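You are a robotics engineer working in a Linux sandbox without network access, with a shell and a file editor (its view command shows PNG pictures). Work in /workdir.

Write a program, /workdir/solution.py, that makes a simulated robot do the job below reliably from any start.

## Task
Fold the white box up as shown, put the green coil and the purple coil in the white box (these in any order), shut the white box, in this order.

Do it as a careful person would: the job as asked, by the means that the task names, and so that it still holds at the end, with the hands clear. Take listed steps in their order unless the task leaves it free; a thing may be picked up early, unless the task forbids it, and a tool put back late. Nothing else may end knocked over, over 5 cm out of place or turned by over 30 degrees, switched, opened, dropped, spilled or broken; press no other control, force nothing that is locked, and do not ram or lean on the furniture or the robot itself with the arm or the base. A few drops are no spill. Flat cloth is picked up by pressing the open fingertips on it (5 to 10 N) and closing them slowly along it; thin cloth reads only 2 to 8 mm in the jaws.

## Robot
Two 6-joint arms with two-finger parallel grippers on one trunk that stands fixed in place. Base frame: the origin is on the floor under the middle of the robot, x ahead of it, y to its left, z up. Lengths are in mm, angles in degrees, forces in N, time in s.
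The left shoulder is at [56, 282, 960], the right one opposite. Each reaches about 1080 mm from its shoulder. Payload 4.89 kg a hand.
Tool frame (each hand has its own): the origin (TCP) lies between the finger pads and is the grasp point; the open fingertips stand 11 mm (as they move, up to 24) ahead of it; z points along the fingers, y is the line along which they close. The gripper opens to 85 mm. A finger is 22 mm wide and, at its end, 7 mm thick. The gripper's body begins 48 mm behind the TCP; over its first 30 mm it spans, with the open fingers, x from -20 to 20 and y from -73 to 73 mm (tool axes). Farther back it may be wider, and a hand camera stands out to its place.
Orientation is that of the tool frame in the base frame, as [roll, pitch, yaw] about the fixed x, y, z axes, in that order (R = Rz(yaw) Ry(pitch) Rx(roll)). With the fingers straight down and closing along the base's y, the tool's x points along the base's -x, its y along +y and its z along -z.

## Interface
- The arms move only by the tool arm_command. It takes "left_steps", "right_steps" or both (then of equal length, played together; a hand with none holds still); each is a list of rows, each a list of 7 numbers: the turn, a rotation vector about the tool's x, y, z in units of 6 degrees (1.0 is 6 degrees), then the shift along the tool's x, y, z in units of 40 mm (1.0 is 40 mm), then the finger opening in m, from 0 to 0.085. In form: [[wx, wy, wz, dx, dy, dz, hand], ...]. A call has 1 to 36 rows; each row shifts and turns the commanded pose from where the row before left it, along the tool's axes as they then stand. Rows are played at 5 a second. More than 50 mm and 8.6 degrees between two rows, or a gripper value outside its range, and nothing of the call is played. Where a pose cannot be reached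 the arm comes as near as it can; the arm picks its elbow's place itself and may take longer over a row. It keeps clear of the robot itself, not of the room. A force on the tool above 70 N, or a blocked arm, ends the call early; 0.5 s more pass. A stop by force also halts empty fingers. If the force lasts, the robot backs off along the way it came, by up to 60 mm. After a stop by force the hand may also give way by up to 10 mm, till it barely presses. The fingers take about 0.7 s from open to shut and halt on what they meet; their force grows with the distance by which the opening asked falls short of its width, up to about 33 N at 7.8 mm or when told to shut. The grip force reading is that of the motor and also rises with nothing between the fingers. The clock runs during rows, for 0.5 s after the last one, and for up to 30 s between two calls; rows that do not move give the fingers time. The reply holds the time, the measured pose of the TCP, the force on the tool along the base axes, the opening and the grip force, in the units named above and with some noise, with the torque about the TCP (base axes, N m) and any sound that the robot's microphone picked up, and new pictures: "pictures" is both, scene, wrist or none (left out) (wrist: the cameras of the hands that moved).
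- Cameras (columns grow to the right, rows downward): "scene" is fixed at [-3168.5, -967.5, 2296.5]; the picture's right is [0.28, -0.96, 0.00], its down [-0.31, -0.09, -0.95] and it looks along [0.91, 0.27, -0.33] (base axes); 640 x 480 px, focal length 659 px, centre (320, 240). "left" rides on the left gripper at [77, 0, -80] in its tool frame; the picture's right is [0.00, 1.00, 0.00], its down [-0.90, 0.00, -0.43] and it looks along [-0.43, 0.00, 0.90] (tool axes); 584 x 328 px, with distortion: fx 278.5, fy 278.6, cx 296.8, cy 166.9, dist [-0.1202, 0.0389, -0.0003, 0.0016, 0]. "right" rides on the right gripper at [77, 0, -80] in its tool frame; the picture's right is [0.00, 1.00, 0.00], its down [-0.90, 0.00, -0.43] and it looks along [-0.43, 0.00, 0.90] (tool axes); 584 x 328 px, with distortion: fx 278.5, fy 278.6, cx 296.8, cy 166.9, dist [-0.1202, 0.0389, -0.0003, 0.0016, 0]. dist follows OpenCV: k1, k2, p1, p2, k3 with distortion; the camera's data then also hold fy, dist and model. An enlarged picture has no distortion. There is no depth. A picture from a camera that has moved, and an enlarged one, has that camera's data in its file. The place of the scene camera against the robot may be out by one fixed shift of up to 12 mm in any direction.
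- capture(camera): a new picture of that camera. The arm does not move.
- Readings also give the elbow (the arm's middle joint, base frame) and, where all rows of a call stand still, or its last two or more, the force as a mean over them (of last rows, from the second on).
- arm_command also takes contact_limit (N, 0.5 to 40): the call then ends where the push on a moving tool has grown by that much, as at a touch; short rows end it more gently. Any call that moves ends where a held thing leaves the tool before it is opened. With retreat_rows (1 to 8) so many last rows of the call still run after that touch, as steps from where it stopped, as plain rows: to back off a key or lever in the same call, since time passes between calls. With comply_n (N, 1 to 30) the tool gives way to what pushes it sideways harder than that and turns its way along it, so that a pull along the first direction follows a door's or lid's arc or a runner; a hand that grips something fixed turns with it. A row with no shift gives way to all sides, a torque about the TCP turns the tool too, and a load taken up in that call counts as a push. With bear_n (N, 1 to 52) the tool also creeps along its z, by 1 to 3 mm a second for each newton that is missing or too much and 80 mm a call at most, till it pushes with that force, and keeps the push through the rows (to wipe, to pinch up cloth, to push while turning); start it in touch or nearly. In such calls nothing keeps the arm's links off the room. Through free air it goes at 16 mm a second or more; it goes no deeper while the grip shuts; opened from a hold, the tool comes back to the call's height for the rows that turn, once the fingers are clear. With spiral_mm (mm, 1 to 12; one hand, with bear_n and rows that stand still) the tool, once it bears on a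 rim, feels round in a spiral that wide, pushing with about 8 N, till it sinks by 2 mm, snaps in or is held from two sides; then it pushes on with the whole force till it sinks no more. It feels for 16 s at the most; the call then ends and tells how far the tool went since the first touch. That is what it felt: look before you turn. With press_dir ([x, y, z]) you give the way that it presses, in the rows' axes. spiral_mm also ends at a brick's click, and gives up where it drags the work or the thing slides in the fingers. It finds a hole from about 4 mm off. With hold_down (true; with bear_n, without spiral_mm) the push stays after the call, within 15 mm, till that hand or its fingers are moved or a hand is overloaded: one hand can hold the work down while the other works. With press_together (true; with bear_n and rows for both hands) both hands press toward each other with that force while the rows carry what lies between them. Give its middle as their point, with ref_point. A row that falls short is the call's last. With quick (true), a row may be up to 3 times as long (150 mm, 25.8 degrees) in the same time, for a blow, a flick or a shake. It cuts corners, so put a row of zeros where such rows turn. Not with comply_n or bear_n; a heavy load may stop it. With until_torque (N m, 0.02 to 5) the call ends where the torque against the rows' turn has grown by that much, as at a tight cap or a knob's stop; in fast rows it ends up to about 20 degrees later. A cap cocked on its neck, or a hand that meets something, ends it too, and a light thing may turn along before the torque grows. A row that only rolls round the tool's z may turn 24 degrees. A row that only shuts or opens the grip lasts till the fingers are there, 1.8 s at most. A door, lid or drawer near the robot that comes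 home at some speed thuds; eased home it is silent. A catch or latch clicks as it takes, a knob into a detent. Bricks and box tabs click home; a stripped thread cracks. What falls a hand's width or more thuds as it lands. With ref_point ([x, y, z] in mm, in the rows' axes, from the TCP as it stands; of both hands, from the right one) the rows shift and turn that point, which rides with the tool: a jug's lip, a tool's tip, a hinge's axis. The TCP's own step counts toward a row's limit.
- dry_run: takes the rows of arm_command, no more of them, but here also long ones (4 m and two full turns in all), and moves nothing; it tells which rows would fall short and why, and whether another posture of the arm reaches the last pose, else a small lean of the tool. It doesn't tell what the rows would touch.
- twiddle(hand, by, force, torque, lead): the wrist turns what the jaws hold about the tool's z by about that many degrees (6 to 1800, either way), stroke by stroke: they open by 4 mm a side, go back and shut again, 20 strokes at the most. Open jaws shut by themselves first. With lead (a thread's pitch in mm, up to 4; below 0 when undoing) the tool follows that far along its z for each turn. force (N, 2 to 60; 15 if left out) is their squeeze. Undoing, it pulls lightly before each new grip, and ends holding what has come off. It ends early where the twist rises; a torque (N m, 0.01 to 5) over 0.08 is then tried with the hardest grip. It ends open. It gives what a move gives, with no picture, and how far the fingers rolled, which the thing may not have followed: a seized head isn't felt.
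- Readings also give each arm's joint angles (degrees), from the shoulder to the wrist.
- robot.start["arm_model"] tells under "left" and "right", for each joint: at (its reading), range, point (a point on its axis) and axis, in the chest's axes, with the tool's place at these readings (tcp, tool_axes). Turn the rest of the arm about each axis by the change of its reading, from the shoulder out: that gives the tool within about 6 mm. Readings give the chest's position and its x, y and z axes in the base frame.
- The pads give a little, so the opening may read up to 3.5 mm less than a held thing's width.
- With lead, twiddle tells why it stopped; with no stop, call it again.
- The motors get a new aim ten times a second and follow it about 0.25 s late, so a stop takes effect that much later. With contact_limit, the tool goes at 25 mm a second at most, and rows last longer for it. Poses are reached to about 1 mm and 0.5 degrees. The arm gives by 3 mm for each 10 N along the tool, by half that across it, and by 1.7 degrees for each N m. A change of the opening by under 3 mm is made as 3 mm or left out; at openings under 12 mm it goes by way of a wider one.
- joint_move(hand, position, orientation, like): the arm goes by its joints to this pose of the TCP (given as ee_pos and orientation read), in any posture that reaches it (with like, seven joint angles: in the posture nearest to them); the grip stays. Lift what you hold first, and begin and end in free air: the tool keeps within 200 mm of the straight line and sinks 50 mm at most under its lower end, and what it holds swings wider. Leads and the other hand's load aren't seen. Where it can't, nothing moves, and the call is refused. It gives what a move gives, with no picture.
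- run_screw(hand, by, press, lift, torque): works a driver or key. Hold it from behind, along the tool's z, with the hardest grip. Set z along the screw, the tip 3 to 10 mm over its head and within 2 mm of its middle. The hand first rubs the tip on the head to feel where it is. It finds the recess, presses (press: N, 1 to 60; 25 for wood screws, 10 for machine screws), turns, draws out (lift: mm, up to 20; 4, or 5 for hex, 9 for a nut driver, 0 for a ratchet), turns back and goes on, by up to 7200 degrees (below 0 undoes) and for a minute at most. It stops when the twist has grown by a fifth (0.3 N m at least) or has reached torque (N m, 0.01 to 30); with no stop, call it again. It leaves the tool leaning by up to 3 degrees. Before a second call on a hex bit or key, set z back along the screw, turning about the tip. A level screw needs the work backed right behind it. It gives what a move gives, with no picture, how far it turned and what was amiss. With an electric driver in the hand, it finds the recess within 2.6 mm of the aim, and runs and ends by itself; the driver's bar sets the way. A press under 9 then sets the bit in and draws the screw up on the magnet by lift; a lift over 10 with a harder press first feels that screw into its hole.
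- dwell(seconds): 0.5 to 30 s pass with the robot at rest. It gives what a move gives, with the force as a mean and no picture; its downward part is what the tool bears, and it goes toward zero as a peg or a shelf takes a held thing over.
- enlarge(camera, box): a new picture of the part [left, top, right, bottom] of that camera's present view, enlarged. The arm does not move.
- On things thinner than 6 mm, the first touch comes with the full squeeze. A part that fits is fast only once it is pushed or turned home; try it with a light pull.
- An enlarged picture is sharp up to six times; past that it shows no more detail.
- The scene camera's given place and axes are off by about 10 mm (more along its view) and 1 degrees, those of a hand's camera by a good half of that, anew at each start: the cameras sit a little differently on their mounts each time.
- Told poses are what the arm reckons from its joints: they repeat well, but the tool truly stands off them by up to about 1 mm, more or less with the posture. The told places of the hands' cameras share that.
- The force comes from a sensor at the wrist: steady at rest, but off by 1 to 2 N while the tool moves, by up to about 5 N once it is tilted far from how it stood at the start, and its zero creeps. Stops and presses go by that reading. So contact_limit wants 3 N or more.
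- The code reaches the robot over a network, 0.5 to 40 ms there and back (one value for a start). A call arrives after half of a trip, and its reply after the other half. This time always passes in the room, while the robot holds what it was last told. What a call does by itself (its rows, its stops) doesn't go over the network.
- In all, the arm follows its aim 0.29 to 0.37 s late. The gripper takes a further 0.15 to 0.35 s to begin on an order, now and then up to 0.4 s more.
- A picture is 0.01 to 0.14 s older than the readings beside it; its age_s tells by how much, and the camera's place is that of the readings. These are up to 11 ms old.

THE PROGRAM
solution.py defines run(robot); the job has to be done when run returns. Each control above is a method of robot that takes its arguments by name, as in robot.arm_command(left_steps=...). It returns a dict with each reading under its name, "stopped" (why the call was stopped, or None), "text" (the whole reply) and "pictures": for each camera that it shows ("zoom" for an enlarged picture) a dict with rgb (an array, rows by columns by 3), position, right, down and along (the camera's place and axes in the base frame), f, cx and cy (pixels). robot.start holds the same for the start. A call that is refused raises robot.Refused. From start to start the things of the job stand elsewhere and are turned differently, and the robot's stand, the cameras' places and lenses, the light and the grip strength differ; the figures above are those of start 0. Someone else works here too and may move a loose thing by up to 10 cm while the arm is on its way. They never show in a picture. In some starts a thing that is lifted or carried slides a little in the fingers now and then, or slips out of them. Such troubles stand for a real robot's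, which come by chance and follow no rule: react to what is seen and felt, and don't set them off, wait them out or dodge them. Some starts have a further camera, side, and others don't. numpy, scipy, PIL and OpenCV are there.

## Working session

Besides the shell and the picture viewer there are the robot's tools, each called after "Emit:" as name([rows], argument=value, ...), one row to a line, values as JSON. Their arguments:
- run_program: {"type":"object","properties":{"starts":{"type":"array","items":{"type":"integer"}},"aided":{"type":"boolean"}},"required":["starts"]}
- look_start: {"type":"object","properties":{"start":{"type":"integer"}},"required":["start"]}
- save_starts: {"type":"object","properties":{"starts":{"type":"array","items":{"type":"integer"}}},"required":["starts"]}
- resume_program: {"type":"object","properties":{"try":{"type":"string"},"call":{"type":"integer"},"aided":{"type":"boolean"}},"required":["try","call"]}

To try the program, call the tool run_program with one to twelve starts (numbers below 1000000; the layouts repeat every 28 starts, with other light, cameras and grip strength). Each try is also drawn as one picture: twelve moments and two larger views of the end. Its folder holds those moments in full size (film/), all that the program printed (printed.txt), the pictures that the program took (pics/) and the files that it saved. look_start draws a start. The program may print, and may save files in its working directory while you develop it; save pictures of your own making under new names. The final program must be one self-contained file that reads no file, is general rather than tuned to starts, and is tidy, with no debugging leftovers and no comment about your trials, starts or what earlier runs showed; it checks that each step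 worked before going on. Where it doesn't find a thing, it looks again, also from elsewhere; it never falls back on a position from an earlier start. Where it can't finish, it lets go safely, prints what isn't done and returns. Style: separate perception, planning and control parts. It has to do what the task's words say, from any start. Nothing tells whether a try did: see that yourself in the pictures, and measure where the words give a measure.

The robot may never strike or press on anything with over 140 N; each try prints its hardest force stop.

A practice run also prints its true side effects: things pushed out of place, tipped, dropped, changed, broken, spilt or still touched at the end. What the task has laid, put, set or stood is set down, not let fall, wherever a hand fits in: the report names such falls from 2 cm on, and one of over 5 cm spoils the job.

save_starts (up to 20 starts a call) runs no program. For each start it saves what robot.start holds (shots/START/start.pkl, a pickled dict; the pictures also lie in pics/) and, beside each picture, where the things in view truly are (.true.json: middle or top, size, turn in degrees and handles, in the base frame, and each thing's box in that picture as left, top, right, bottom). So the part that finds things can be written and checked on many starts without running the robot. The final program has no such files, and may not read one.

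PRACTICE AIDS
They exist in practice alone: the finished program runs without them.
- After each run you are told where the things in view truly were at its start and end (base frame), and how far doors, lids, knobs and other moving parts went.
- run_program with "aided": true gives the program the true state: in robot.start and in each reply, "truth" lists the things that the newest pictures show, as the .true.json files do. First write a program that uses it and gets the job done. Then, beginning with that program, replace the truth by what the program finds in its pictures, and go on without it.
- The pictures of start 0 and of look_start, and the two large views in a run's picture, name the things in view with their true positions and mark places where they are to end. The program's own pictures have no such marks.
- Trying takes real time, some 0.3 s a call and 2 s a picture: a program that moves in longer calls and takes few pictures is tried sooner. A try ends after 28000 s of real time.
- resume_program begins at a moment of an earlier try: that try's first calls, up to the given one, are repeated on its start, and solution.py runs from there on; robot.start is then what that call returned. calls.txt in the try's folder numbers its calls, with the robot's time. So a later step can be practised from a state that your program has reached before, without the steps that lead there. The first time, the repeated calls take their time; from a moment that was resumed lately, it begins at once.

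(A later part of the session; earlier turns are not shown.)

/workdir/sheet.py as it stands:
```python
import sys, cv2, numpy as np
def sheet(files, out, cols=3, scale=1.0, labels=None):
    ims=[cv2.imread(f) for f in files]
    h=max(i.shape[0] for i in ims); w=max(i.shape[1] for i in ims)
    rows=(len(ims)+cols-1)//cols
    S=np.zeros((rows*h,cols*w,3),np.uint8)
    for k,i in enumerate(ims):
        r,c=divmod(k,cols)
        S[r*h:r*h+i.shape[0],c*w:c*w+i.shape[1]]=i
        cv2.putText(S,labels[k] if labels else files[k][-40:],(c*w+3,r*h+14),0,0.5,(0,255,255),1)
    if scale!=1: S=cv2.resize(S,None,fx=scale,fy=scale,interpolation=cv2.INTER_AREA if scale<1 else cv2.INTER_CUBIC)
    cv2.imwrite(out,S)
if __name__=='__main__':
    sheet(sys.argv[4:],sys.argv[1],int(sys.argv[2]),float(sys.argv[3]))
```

View /workdir/pics/a.png

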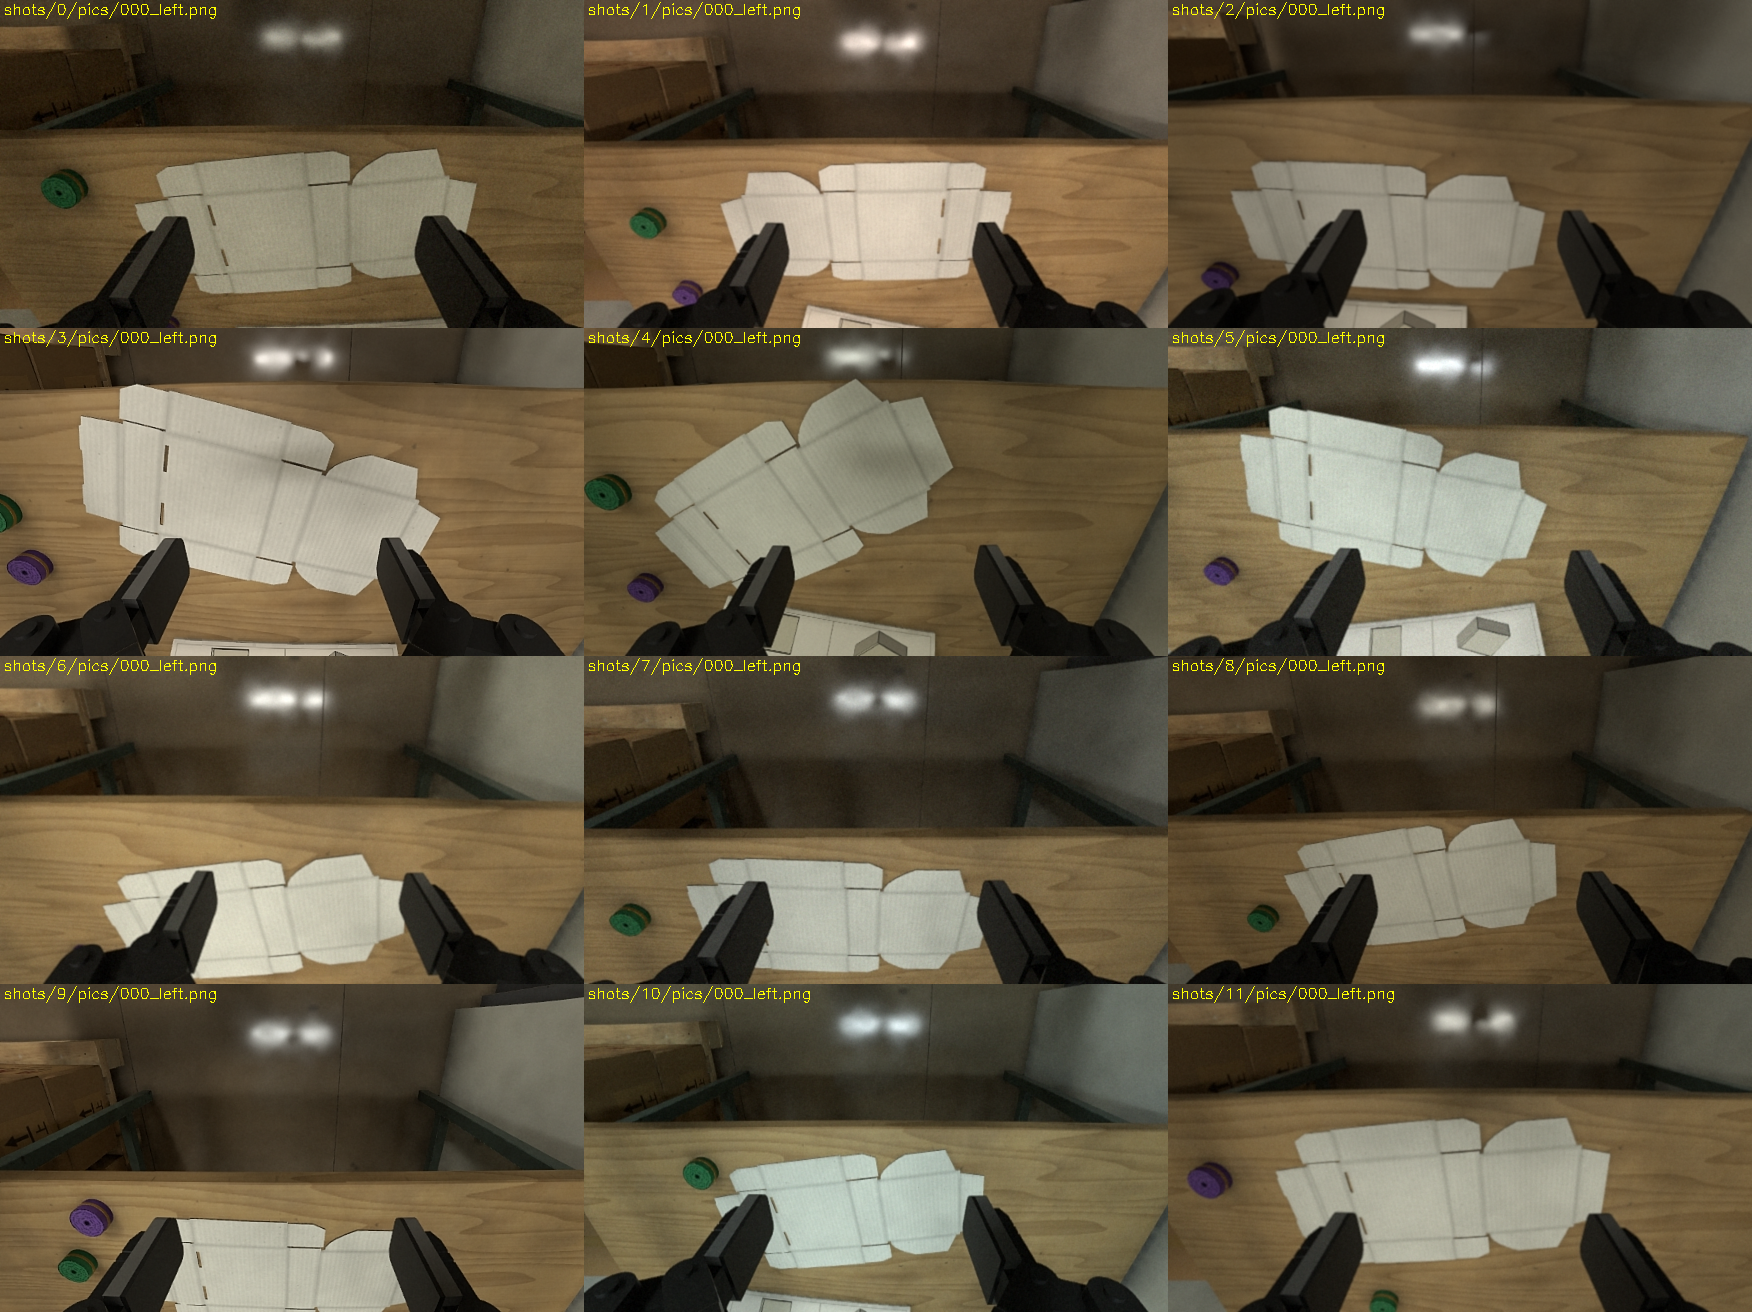

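View /workdir/pics/b.png

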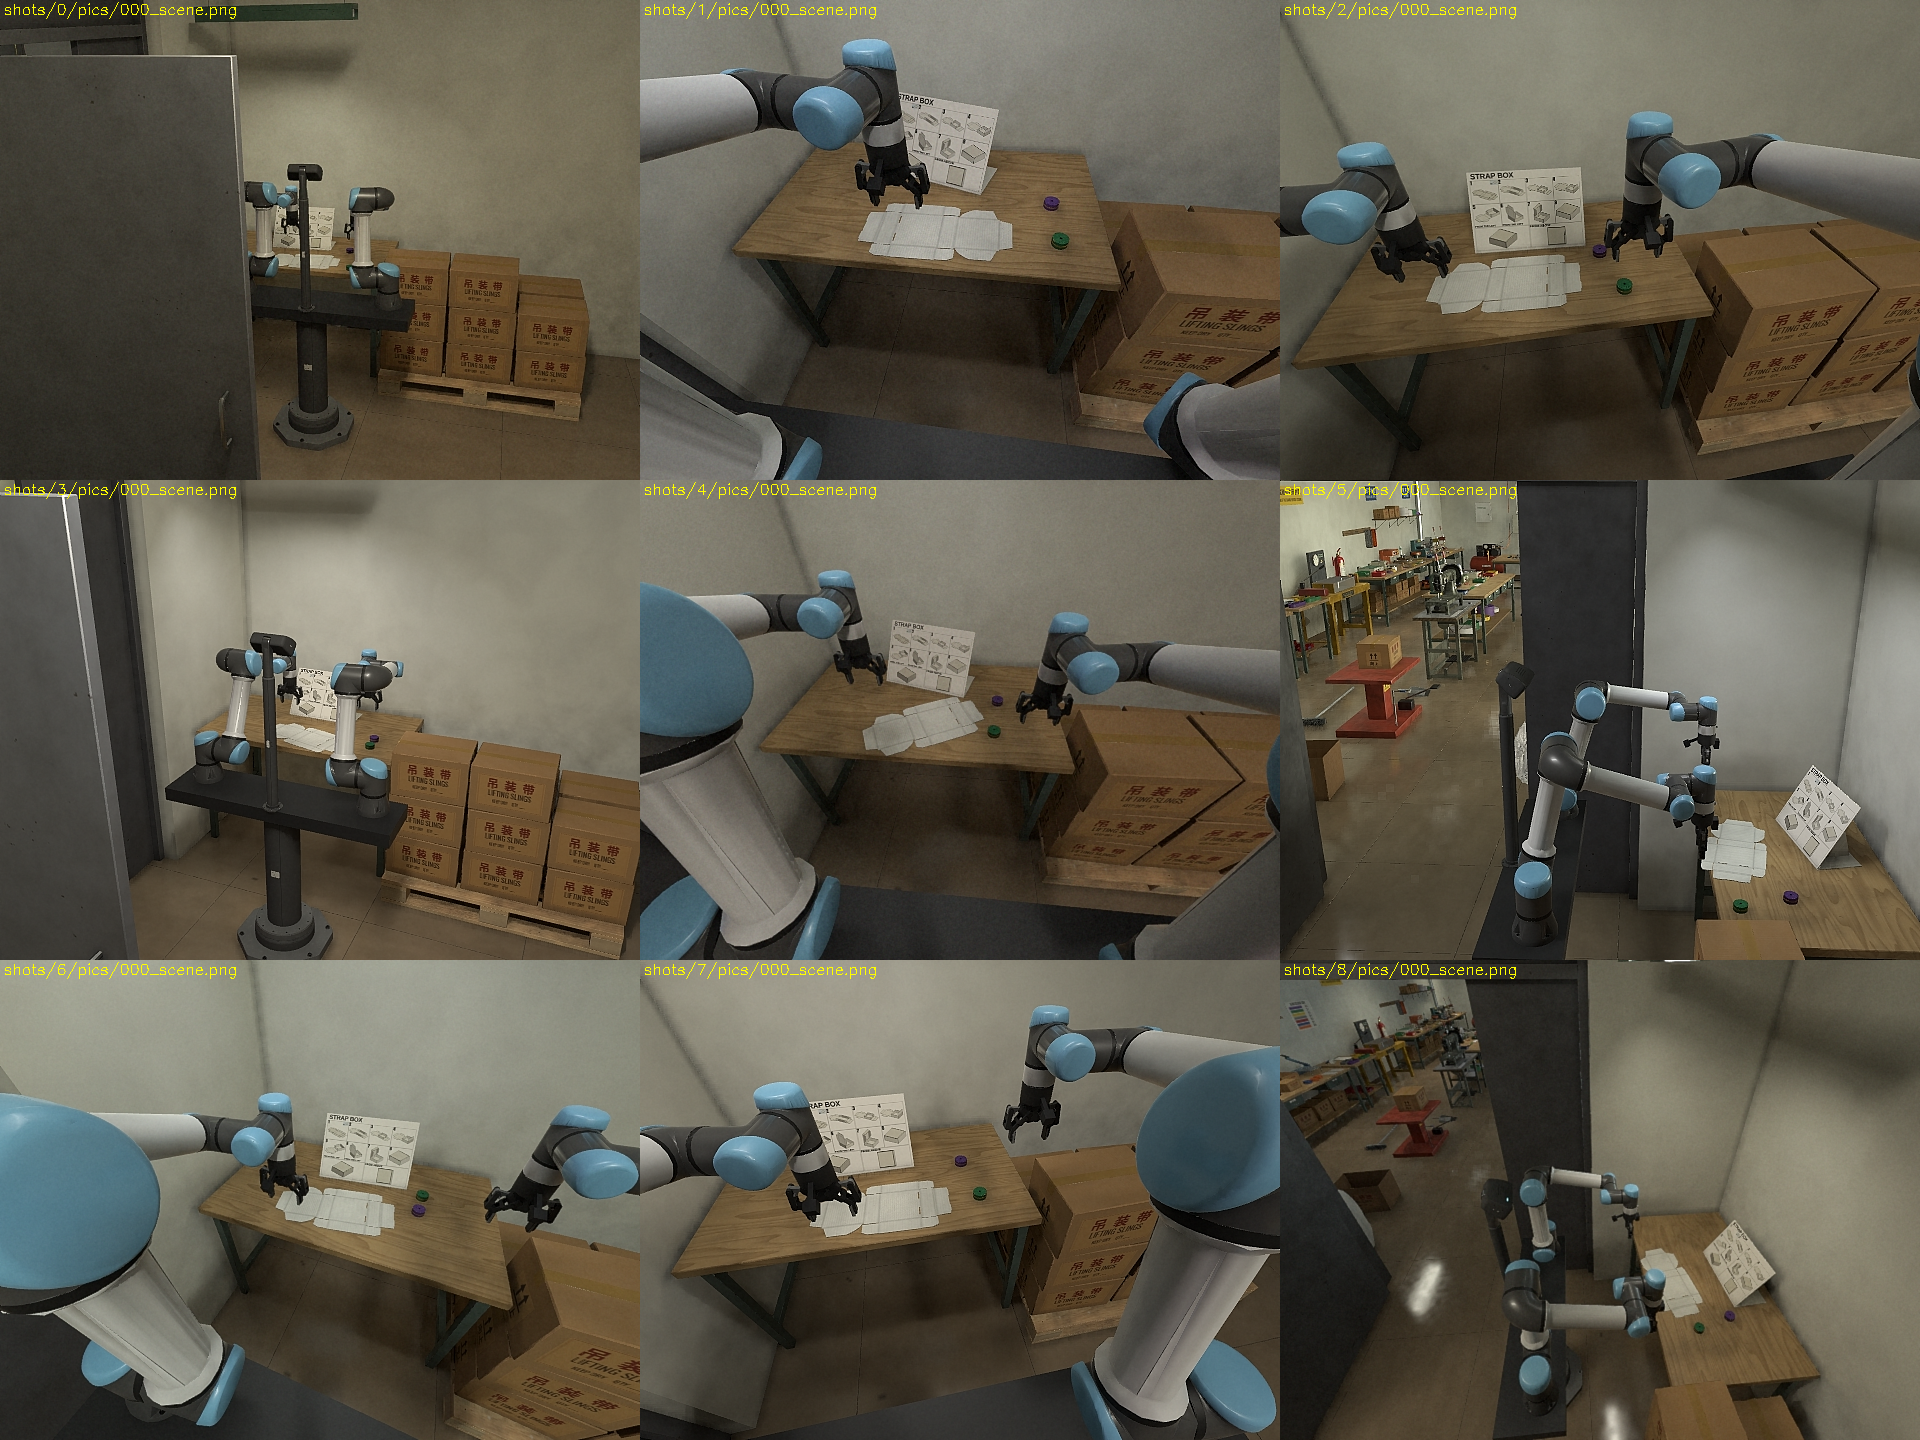

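```bash
cd /workdir; mkdir -p dev; cat > solution.py <<'E'
import numpy as np, cv2
from scipy.spatial.transform import Rotation as Rot
def pose(r,h): return np.array(r[h+'_ee_pos'],float), Rot.from_euler('xyz',r[h+'_orientation'],degrees=True).as_matrix()
def rows(p0,R0,p1,R1,g):
    rv=Rot.from_matrix(R0.T@R1).as_rotvec()
    n=int(max(1,np.ceil(np.linalg.norm(p1-p0)/35),np.ceil(np.degrees(np.linalg.norm(rv))/7)))
    out=[];R=R0
    for i in range(n):
        out.append(list(np.degrees(rv)/n/6)+list(R.T@(p1-p0)/n/40)+[g])
        R=R@Rot.from_rotvec(rv/n).as_matrix()
    return out
def run(robot):
    r=robot.start
    r2=robot.enlarge(camera='scene',box=[170,150,330,270])
    D=np.diag([-1.,1,-1])
    p,R=pose(r,'left')
    R1=Rot.from_euler('y',-75,degrees=True).as_matrix()@D
    r=robot.arm_command(left_steps=rows(p,R,np.array([850,150,960.]),Rot.from_euler('y',-35,degrees=True).as_matrix()@D,0.085),pictures='both')
    print(r['text'])
    for b in ([100,0,300,164],[284,0,484,164],[100,120,300,284],[284,120,484,284]):
        robot.enlarge(camera='left',box=b)
    p,R=pose(r,'left')
    r=robot.arm_command(left_steps=rows(p,R,np.array([830,150,950.]),Rot.from_euler('y',25,degrees=True).as_matrix()@D,0.085),pictures='both')
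    print(r['text'])
    p,R=pose(r,'left')
    r=robot.arm_command(left_steps=rows(p,R,np.array([700,150,950.]),Rot.from_euler('y',0,degrees=True).as_matrix()@D,0.0),pictures='both')
    print(r['text'])
E
```

```text
(no output)
```

Emit:
run_program(starts=[2], aided=true)

```text
start 2: the program ran to its end; ended at 7 s after 8 calls; force stops 0; side effects: none; picture: runs/003_start2/film.png
truly, at the start (base frame, mm): white box middle [804.0, 107.0, 741.0], turned -2.0 degrees; coil middle [717.0, -217.0, 752.0], turned 16.0 degrees; white box inside top [804.0, 109.0, 743.0], turned -2.0 degrees; coil middle [910.0, -164.0, 752.0], turned 82.0 degrees; white box left lid wing middle [720.0, 312.0, 741.0], turned to 0.0 degrees (shut 90.0, open 0.0); white box left back ear middle [706.0, 212.0, 741.0], turned to 0.0 degrees (shut 90.0, open 0.0); white box left side middle [702.0, 111.0, 741.0], turned to -0.0 degrees (shut 90.0, open 0.0); white box lid middle [812.0, 306.0, 741.0], turned to 0.0 degrees (shut 90.0, open 0.0); white box back wall middle [808.0, 209.0, 741.0], turned to -0.0 degrees (shut 90.0, open 0.0); white box lid flap middle [815.0, 398.0, 741.0], turned to 0.0 degrees (shut 90.0, open 0.0); white box left front ear middle [699.0, 8.0, 741.0], turned to -0.0 degrees (shut 90.0, open 0.0); white box right lid wing middle [903.0, 306.0, 741.0], turned to 0.0 degrees (shut 90.0, open 0.0); white box right back ear middle [910.0, 205.0, 741.0], turned to 0.0 degrees (shut 90.0, open 0.0); white box inner wall middle [798.0, -53.0, 741.0], turned to 0.0 degrees (shut 90.0, open 0.0); white box wall top middle [799.0, -24.0, 741.0], turned to -0.0 degrees (shut 90.0, open 0.0)
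truly, at the end (base frame, mm): white box middle [804.0, 107.0, 741.0], turned -2.0 degrees; coil middle [717.0, -217.0, 752.0], turned 16.0 degrees; white box inside top [804.0, 109.0, 743.0], turned -2.0 degrees; coil middle [910.0, -164.0, 752.0], turned 82.0 degrees; white box left side middle [702.0, 111.0, 741.0], turned to -0.0 degrees (shut 90.0, open 0.0); white box left back ear middle [706.0, 212.0, 741.0], turned to 0.0 degrees (shut 90.0, open 0.0); white box back wall middle [808.0, 209.0, 741.0], turned to -0.0 degrees (shut 90.0, open 0.0); white box left front ear middle [699.0, 8.0, 741.0], turned to -0.0 degrees (shut 90.0, open 0.0); white box left lid wing middle [720.0, 312.0, 741.0], turned to 0.0 degrees (shut 90.0, open 0.0); white box front wall middle [801.0, 5.0, 741.0], turned to -0.0 degrees (shut 90.0, open 0.0); white box lid middle [812.0, 306.0, 741.0], turned to 0.0 degrees (shut 90.0, open 0.0); white box wall top middle [799.0, -24.0, 741.0], turned to -0.0 degrees (shut 90.0, open 0.0); white box right side middle [906.0, 103.0, 741.0], turned to -0.0 degrees (shut 90.0, open 0.0); white box right back ear middle [910.0, 205.0, 741.0], turned to 0.0 degrees (shut 90.0, open 0.0); white box inner wall middle [798.0, -53.0, 741.0], turned to 0.0 degrees (shut 90.0, open 0.0); white box right front ear middle [902.0, 1.0, 741.0], turned to -0.0 degrees (shut 90.0, open 0.0)
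truly, parts that move: white box left lid wing turns from 90 (shut) to 0 (open) degrees: 0 at the start, 0 to 0 on the way, 0 at the end; white box left back ear turns from 90 (shut) to 0 (open) degrees: 0 at the start, 0 to 0 on the way, 0 at the end; white box left side turns from 90 (shut) to 0 (open) degrees: -0 at the start, -0 to -0 on the way, -0 at the end; white box lid turns from 90 (shut) to 0 (open) degrees: 0 at the start, 0 to 0 on the way, 0 at the end; white box back wall turns from 90 (shut) to 0 (open) degrees: -0 at the start, -0 to -0 on the way, -0 at the end; white box lid flap turns from 90 (shut) to 0 (open) degrees: 0 at the start, 0 to 0 on the way, 0 at the end; white box left front ear turns from 90 (shut) to 0 (open) degrees: -0 at the start, -0 to -0 on the way, -0 at the end; white box right lid wing turns from 90 (shut) to 0 (open) degrees: 0 at the start, 0 to 0 on the way, 0 at the end
 2.6
left_ee_pos: [849.6, 149.6, 960.1]
left_orientation: [-180.0, 34.6, 179.9]
left_wrist_force: [1.5, -0.3, -0.2]
left_ft_torque: [0.0, 0.15, 0.04]
left_opening: 85.1
left_grip_force: 0.1
left_joint angles: [11.5, 38.8, 0.0, 79.9, 152.7, 96.5, 9.4]
left_elbow: [320.0, 360.2, 1291.1]
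right_ee_pos: [528.2, -188.1, 1057.4]
right_orientation: [-180.0, 0.0, 179.9]
right_wrist_force: [-0.1, -0.3, -0.5]
right_ft_torque: [0.05, -0.01, 0.0]
right_opening: 85.1
right_grip_force: 0.2
right_joint angles: [11.5, 3.0, 0.0, 99.5, 102.6, 90.0, 11.6]
right_elbow: [79.9, -408.8, 1384.0]
left joints allow a turn about the tool's z of: [180.0, -160.0]
chest position: [-0.1, -0.2, 960.2]
chest axes: [[1.0, -0.0001, 0.0], [0.0001, 1.0, 0.0001], [0.0, -0.0001, 1.0]]
head pan, tilt: [-8.4, 37.0]
time: 5.4
left_ee_pos: [831.2, 149.8, 950.4]
left_orientation: [-179.9, -16.8, 179.9]
left_wrist_force: [-0.9, -0.1, 0.3]
left_ft_torque: [0.0, -0.13, -0.02]
left_opening: 85.1
left_grip_force: 0.0
left_joint angles: [9.0, 70.5, 0.0, 3.4, 57.3, 87.3, 8.5]
left_elbow: [453.9, 350.0, 1102.1]
left hand out of reach, approached as far as the arm can: row 9 (row 9: joint 3 at its end (1 is at the shoulder); short by 1.0 mm and 6.0 degrees)
right_ee_pos: [528.3, -187.7, 1057.4]
right_orientation: [-180.0, 0.0, 179.9]
right_wrist_force: [0.0, -0.1, 0.4]
right_ft_torque: [0.02, 0.01, -0.01]
right_opening: 85.1
right_grip_force: 0.1
right_joint angles: [11.5, 3.0, 0.0, 99.5, 102.6, 90.0, 11.6]
right_elbow: [79.9, -408.8, 1384.0]
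left joints allow a turn about the tool's z of: [180.0, -160.0]
chest position: [0.0, -0.1, 960.2]
chest axes: [[1.0, 0.0, -0.0001], [0.0, 1.0, 0.0], [0.0001, 0.0, 1.0]]
head pan, tilt: [-8.4, 37.0]
time: 7.3
left_ee_pos: [699.7, 150.6, 950.2]
left_orientation: [180.0, 0.2, 180.0]
left_wrist_force: [0.2, -0.2, 0.2]
left_ft_torque: [0.03, 0.01, 0.01]
left_opening: 0.0
left_grip_force: 26.0
left_joint angles: [11.7, 30.1, 0.0, 80.2, 110.5, 90.1, 11.7]
left_elbow: [266.9, 370.0, 1327.8]
right_ee_pos: [528.2, -187.5, 1057.4]
right_orientation: [-180.0, 0.0, 180.0]
right_wrist_force: [0.4, -0.1, 0.1]
right_ft_torque: [0.02, 0.05, 0.0]
right_opening: 85.1
right_grip_force: 0.0
right_joint angles: [11.5, 3.0, 0.0, 99.5, 102.6, 90.0, 11.6]
right_elbow: [79.9, -408.8, 1384.0]
left joints allow a turn about the tool's z of: [180.0, -160.0]
chest position: [-0.1, -0.1, 960.2]
chest axes: [[1.0, 0.0001, -0.0001], [-0.0001, 1.0, 0.0], [0.0001, 0.0, 1.0]]
head pan, tilt: [-8.4, 37.0]
```

```bash
cd /workdir; ls -R runs/003_start2; cat runs/003_start2/calls.txt; python3 sheet.py pics/a.png 3 1 runs/003_start2/pics/*.png
```

```text
runs/003_start2:
calls.txt
film
film.png
pics
printed.txt
solution.py

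runs/003_start2/film:
00_0s.png
01_0s.png
02_3s.png
03_3s.png
04_3s.png
05_5s.png
06_5s.png
07_7s.png
08_7s.png
09_7s.png
10_7s.png
11_7s.png

runs/003_start2/pics:
000_left.json
000_left.png
000_right.json
000_right.png
000_scene.json
000_scene.png
001_zoom.json
001_zoom.png
002_left.json
002_left.png
002_scene.json
002_scene.png
003_zoom.json
003_zoom.png
004_zoom.json
004_zoom.png
005_zoom.json
005_zoom.png
006_zoom.json
006_zoom.png
007_left.json
007_left.png
007_scene.json
007_scene.png
008_left.json
008_left.png
008_scene.json
008_scene.png
1 0.0 s enlarge
2 2.6 s arm_command
3 2.6 s enlarge
4 2.7 s enlarge
5 2.7 s enlarge
6 2.8 s enlarge
7 5.4 s arm_command
8 7.3 s arm_command
```

View /workdir/pics/a.png

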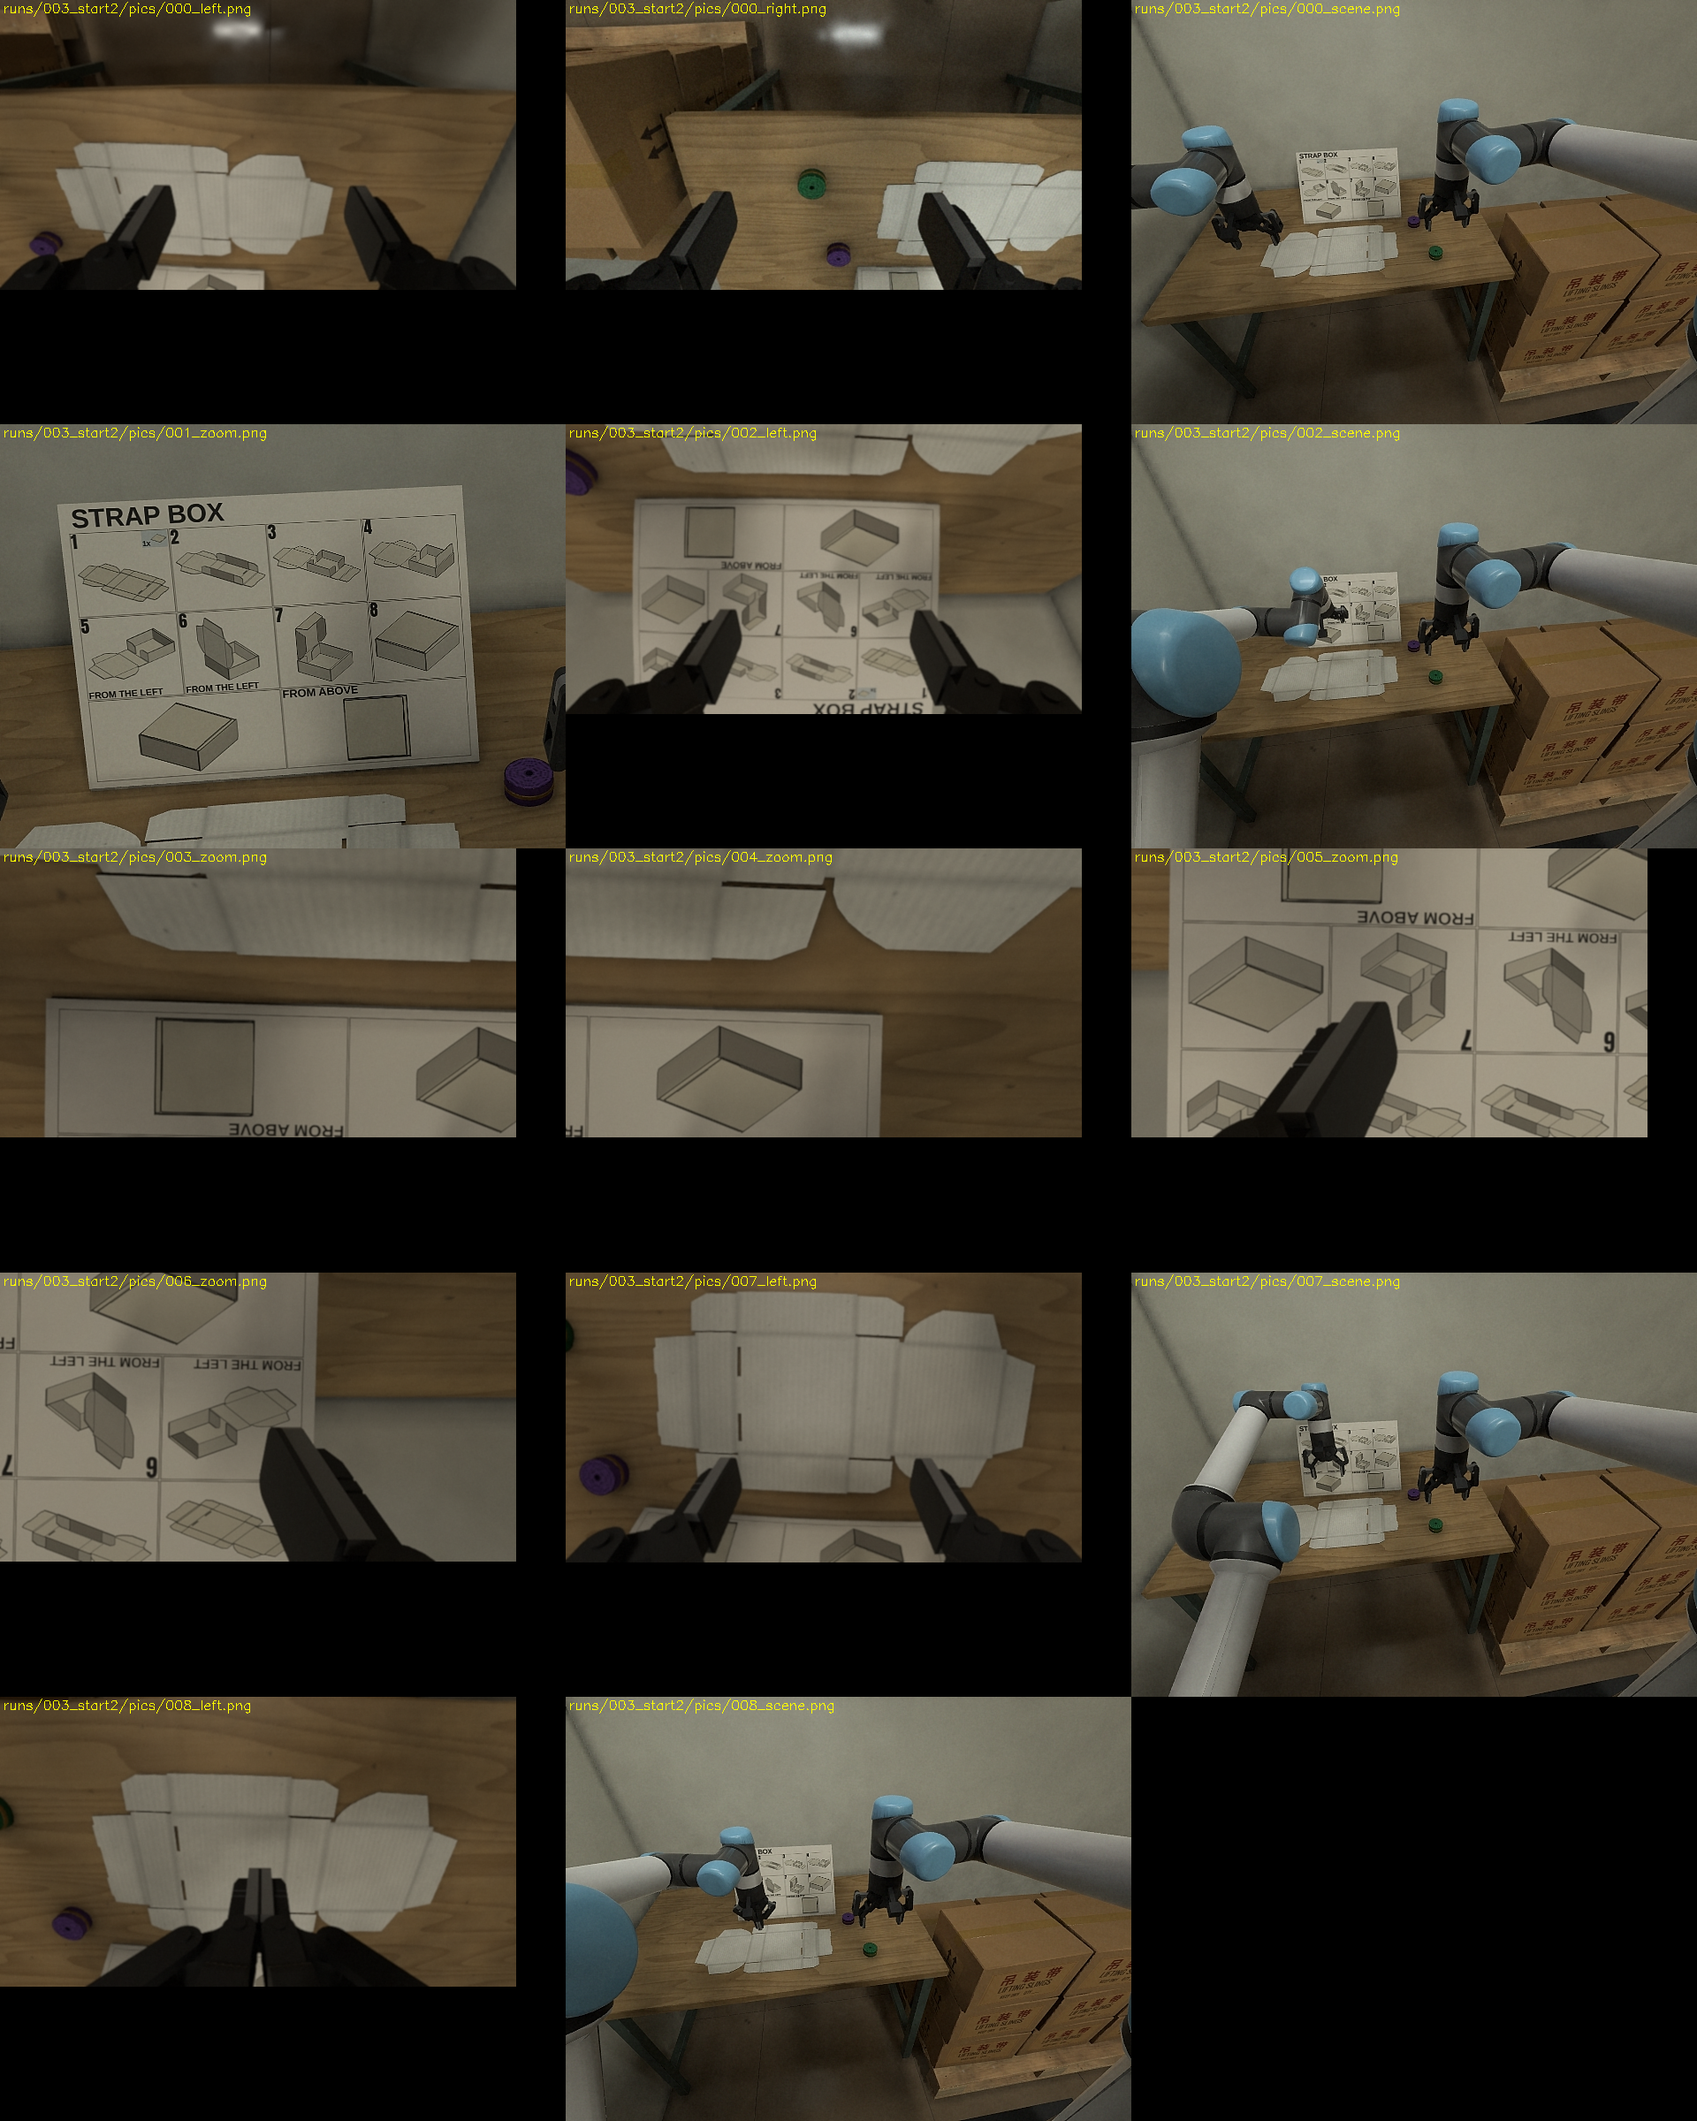

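```bash
cd /workdir; python3 - <<'E'
import cv2, json, numpy as np
i=cv2.imread('runs/003_start2/pics/001_zoom.png')[60:420,50:550]
cv2.imwrite('pics/a.png',cv2.resize(cv2.convertScaleAbs(i,alpha=1.6),None,fx=2.6,fy=2.6,interpolation=cv2.INTER_CUBIC))
c=json.load(open('runs/003_start2/pics/007_left.json'))
im=cv2.imread('runs/003_start2/pics/007_left.png')
def proj(c,P):
    d=P-np.array(c['position']); x=d@c['right'];y=d@c['down'];z=d@c['along']
    x=x/z;y=y/z;k1,k2,p1,p2,k3=c['dist'];r=x*x+y*y;s=1+k1*r+k2*r*r
    return (x*s+2*p1*x*y+p2*(r+2*x*x))*c['f']+c['cx'],(y*s+p1*(r+2*y*y)+2*p2*x*y)*c['fy']+c['cy']
a=np.radians(-2.2)
S=3
V,U=np.meshgrid(np.arange(-220*S,340*S)/S,np.arange(-150*S,150*S)/S)
P=np.stack([804+U*np.cos(a)-V*np.sin(a),107+U*np.sin(a)+V*np.cos(a),743+0*U],-1)
u,v=proj(c,P)
o=cv2.remap(im,u.astype('f4'),v.astype('f4'),cv2.INTER_CUBIC)
o=cv2.convertScaleAbs(o,alpha=1.6)
for t in range(-200,340,20):
    cv2.line(o,((t+220)*S,0),((t+220)*S,12),(0,255,255));cv2.putText(o,str(t),((t+220)*S-12,25),0,.4,(0,255,255))
for t in range(-140,150,20):
    cv2.line(o,(0,(t+150)*S),(12,(t+150)*S),(0,255,255));cv2.putText(o,str(t),(14,(t+150)*S+4),0,.4,(0,255,255))
cv2.imwrite('pics/b.png',o)
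# mean geometry from truth
import glob,collections
acc=collections.defaultdict(list)
for s in range(28):
    th={}
    for f in glob.glob(f'shots/{s}/pics/*.true.json'):
        for t in json.load(open(f))['things']: th[t['name']]=t
    if 'white box' not in th or 'white box lid flap' not in th: continue
    c0=np.array(th['white box']['centre']); 
    d=np.array(th['white box lid flap']['centre'])-c0; ey=d/np.linalg.norm(d); ex=np.array([ey[1],-ey[0],0])
    for n,t in th.items():
        for k in ('centre','pivot','handles'):
            if k in t and n.startswith('white'):
                p=np.array(t[k]).reshape(-1,3)[0]-c0
                acc[n,k].append([p@ex,p@ey,p[2]])
for k in sorted(acc): print(k,np.round(np.mean(acc[k],0),1),len(acc[k]))
E
```

```text
('white box', 'centre') [0. 0. 0.] 23
('white box back wall', 'centre') [1.000e-01 1.022e+02 0.000e+00] 23
('white box back wall', 'pivot') [-0.1 76.5  0. ] 23
('white box front wall', 'centre') [  -0.  -102.3    0. ] 15
('white box front wall', 'pivot') [  0.  -76.8   0. ] 15
('white box inner wall', 'centre') [  -0.2 -159.8    0. ] 13
('white box inner wall', 'handles') [-1.000e-01 -1.769e+02  0.000e+00] 13
('white box inner wall', 'pivot') [-1.000e-01 -1.346e+02  0.000e+00] 13
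('white box left back ear', 'centre') [-102.   101.7    0. ] 23
('white box left back ear', 'handles') [-91.8 123.6   0. ] 23
('white box left back ear', 'pivot') [-102.8   73.2    0. ] 23
('white box left front ear', 'centre') [-102.  -102.6    0. ] 22
('white box left front ear', 'handles') [ -91.8 -125.3    0. ] 22
('white box left front ear', 'pivot') [-102.7  -73.2    0. ] 22
('white box left lid wing', 'centre') [-91.4 202.3   0. ] 23
('white box left lid wing', 'handles') [-107.   214.4    0. ] 23
('white box left lid wing', 'pivot') [-72.  199.2   0. ] 23
('white box left side', 'centre') [-1.022e+02 -1.000e-01  0.000e+00] 23
('white box left side', 'pivot') [-76.3  -0.1   0. ] 23
('white box lid', 'centre') [1.000e-01 1.992e+02 0.000e+00] 23
('white box lid', 'pivot') [1.000e-01 1.275e+02 0.000e+00] 23
('white box lid flap', 'centre') [ -0.  291.5   0. ] 23
('white box lid flap', 'handles') [1.000e-01 3.055e+02 0.000e+00] 23
('white box lid flap', 'pivot') [  0.  270.5   0. ] 23
('white box right back ear', 'centre') [101.9 101.6   0. ] 20
('white box right back ear', 'handles') [ 97.9 123.5   0. ] 20
('white box right back ear', 'pivot') [102.8  73.1   0. ] 20
('white box right front ear', 'centre') [ 101.9 -102.5    0. ] 1
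('white box right front ear', 'handles') [  97.5 -124.9    0. ] 1
('white box right front ear', 'pivot') [102.8 -72.8   0. ] 1
('white box right lid wing', 'centre') [ 91.5 202.3   0. ] 16
('white box right lid wing', 'handles') [107.  214.3   0. ] 16
('white box right lid wing', 'pivot') [ 72.  199.2   0. ] 16
('white box right side', 'centre') [102.3   0.    0. ] 13
('white box right side', 'pivot') [76.5 -0.   0. ] 13
('white box wall top', 'centre') [-1.000e-01 -1.312e+02  0.000e+00] 16
('white box wall top', 'pivot') [-1.000e-01 -1.278e+02  0.000e+00] 16
```

View /workdir/pics/a.png

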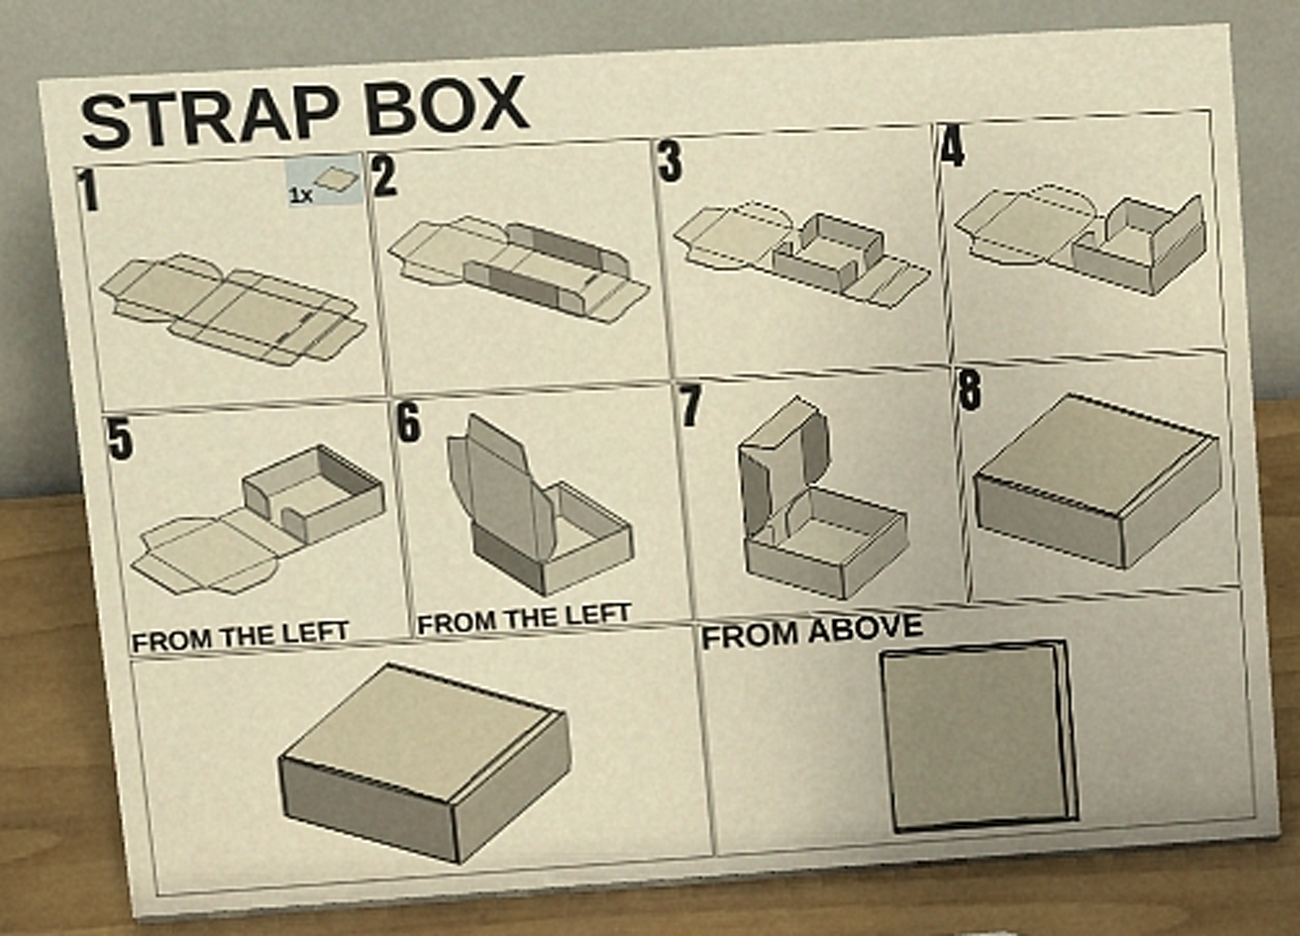

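View /workdir/pics/b.png

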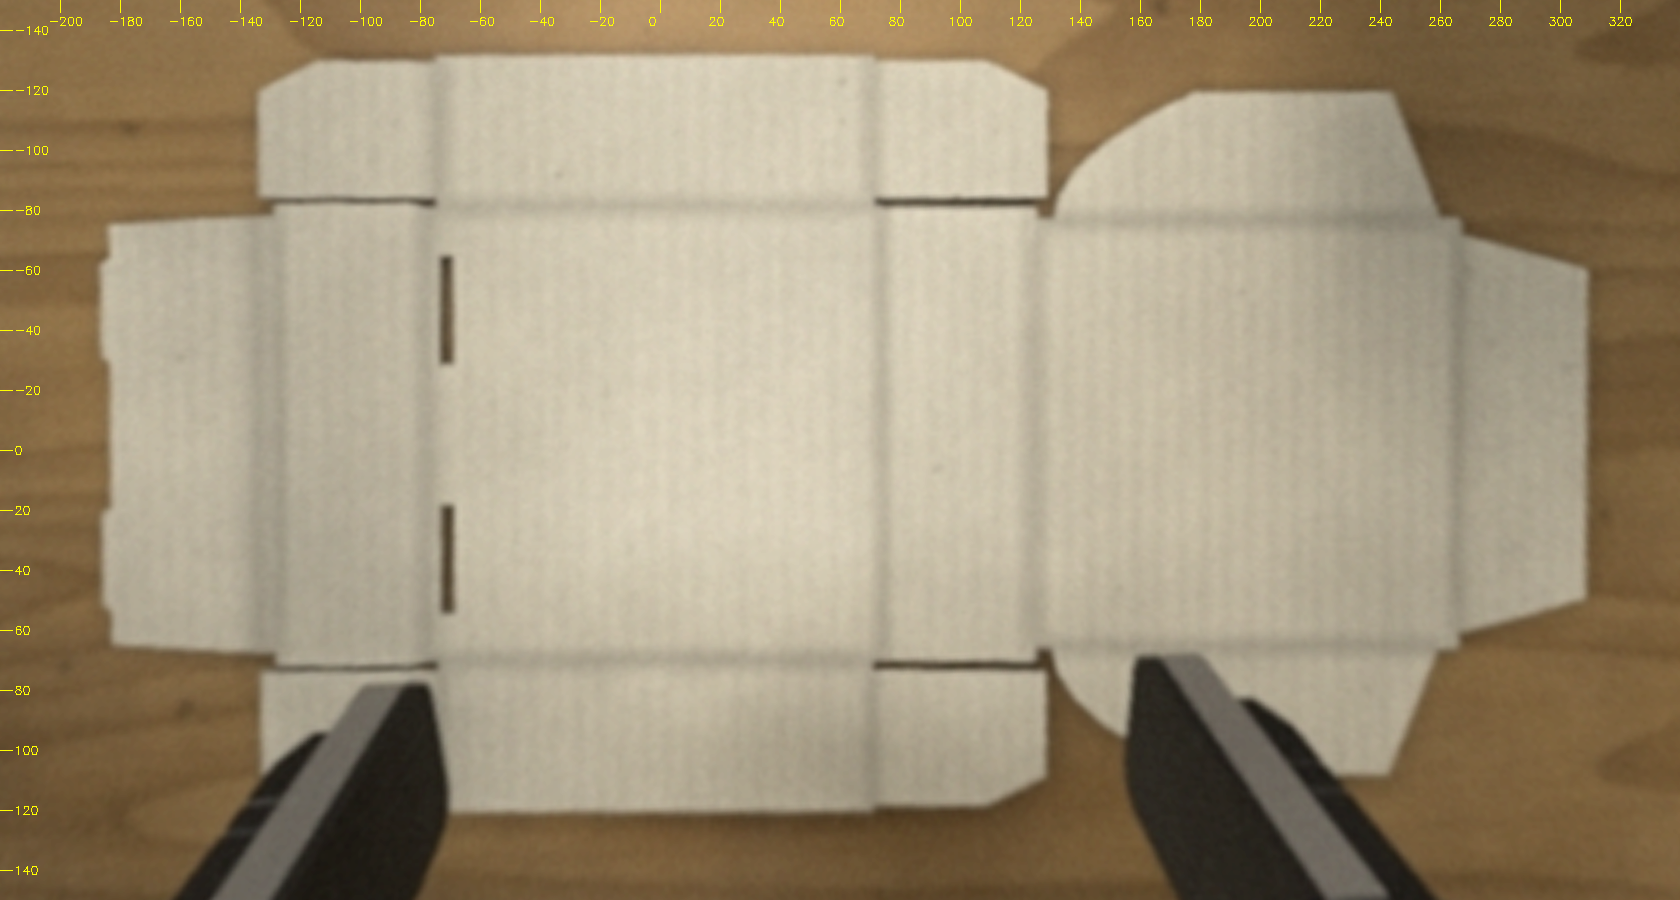

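```bash
cd /workdir; cat > dev/top.py <<'E'
import cv2, json, numpy as np, pickle
def proj(c,P):
    d=P-np.array(c['position']); x=d@c['right'];y=d@c['down'];z=d@c['along']
    bad=z<10; z=np.where(bad,1,z)
    x=x/z;y=y/z
    if 'dist' in c:
        k1,k2,p1,p2,k3=c['dist'];r=x*x+y*y;s=1+k1*r+k2*r*r
        x,y=x*s+2*p1*x*y+p2*(r+2*x*x),y*s+p1*(r+2*y*y)+2*p2*x*y
        bad|=r>3
    return np.where(bad,-1,x*c['f']+c['cx']),y*c.get('fy',c['f'])+c['cy']
if __name__=='__main__':
    T=[]
    for s in range(28):
        d=pickle.load(open(f'shots/{s}/start.pkl','rb'))
        Y,X=np.meshgrid(np.arange(800,-500,-3.),np.arange(1200,450,-3.))
        P=np.stack([X,Y,740+0*X],-1); o=np.zeros(X.shape+(3,),np.uint8)
        for cam in ('left','right'):
            c=d['pictures'][cam]; u,v=proj(c,P)
            o=np.maximum(o,cv2.remap(c['rgb'][...,::-1].copy(),u.astype('f4'),v.astype('f4'),cv2.INTER_LINEAR))
        for x in range(500,1200,100): cv2.line(o,(0,(1200-x)//3),(o.shape[1] if x==600 else 8,(1200-x)//3),(255,255,0))
        cv2.line(o,(800//3,0),(800//3,o.shape[0]),(255,255,0))
        cv2.putText(o,str(s),(5,20),0,.7,(0,255,255),2); T.append(o)
    cv2.imwrite('pics/a.png',np.vstack([np.hstack(T[i:i+4]) for i in range(0,28,4)]))
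E
python3 dev/top.py; python3 - <<'E'
import json,glob,pickle
for s in range(28):
    for f in glob.glob(f'/workdir/shots/{s}/pics/*.true.json'):
        for t in json.load(open(f))['things']:
            if t['name']=='carton': print(s,t['centre'],t['size'],t['yaw'],t['foot_top_z'])
E
```

```text
1 [640.0, -600.0, 744.0] [390.0, 300.0, 240.0] -88.0 [624.0, 864.0]
1 [640.0, -600.0, 744.0] [390.0, 300.0, 240.0] -88.0 [624.0, 864.0]
1 [640.0, -600.0, 744.0] [390.0, 300.0, 240.0] -88.0 [624.0, 864.0]
6 [640.0, -600.0, 744.0] [390.0, 300.0, 240.0] -88.0 [624.0, 864.0]
6 [640.0, -600.0, 744.0] [390.0, 300.0, 240.0] -88.0 [624.0, 864.0]
6 [640.0, -600.0, 744.0] [390.0, 300.0, 240.0] -88.0 [624.0, 864.0]
11 [640.0, -500.0, 744.0] [390.0, 300.0, 240.0] -88.0 [624.0, 864.0]
11 [640.0, -500.0, 744.0] [390.0, 300.0, 240.0] -88.0 [624.0, 864.0]
11 [640.0, -500.0, 744.0] [390.0, 300.0, 240.0] -88.0 [624.0, 864.0]
22 [640.0, -550.0, 744.0] [390.0, 300.0, 240.0] -88.0 [624.0, 864.0]
22 [640.0, -550.0, 744.0] [390.0, 300.0, 240.0] -88.0 [624.0, 864.0]
22 [640.0, -550.0, 744.0] [390.0, 300.0, 240.0] -88.0 [624.0, 864.0]
```

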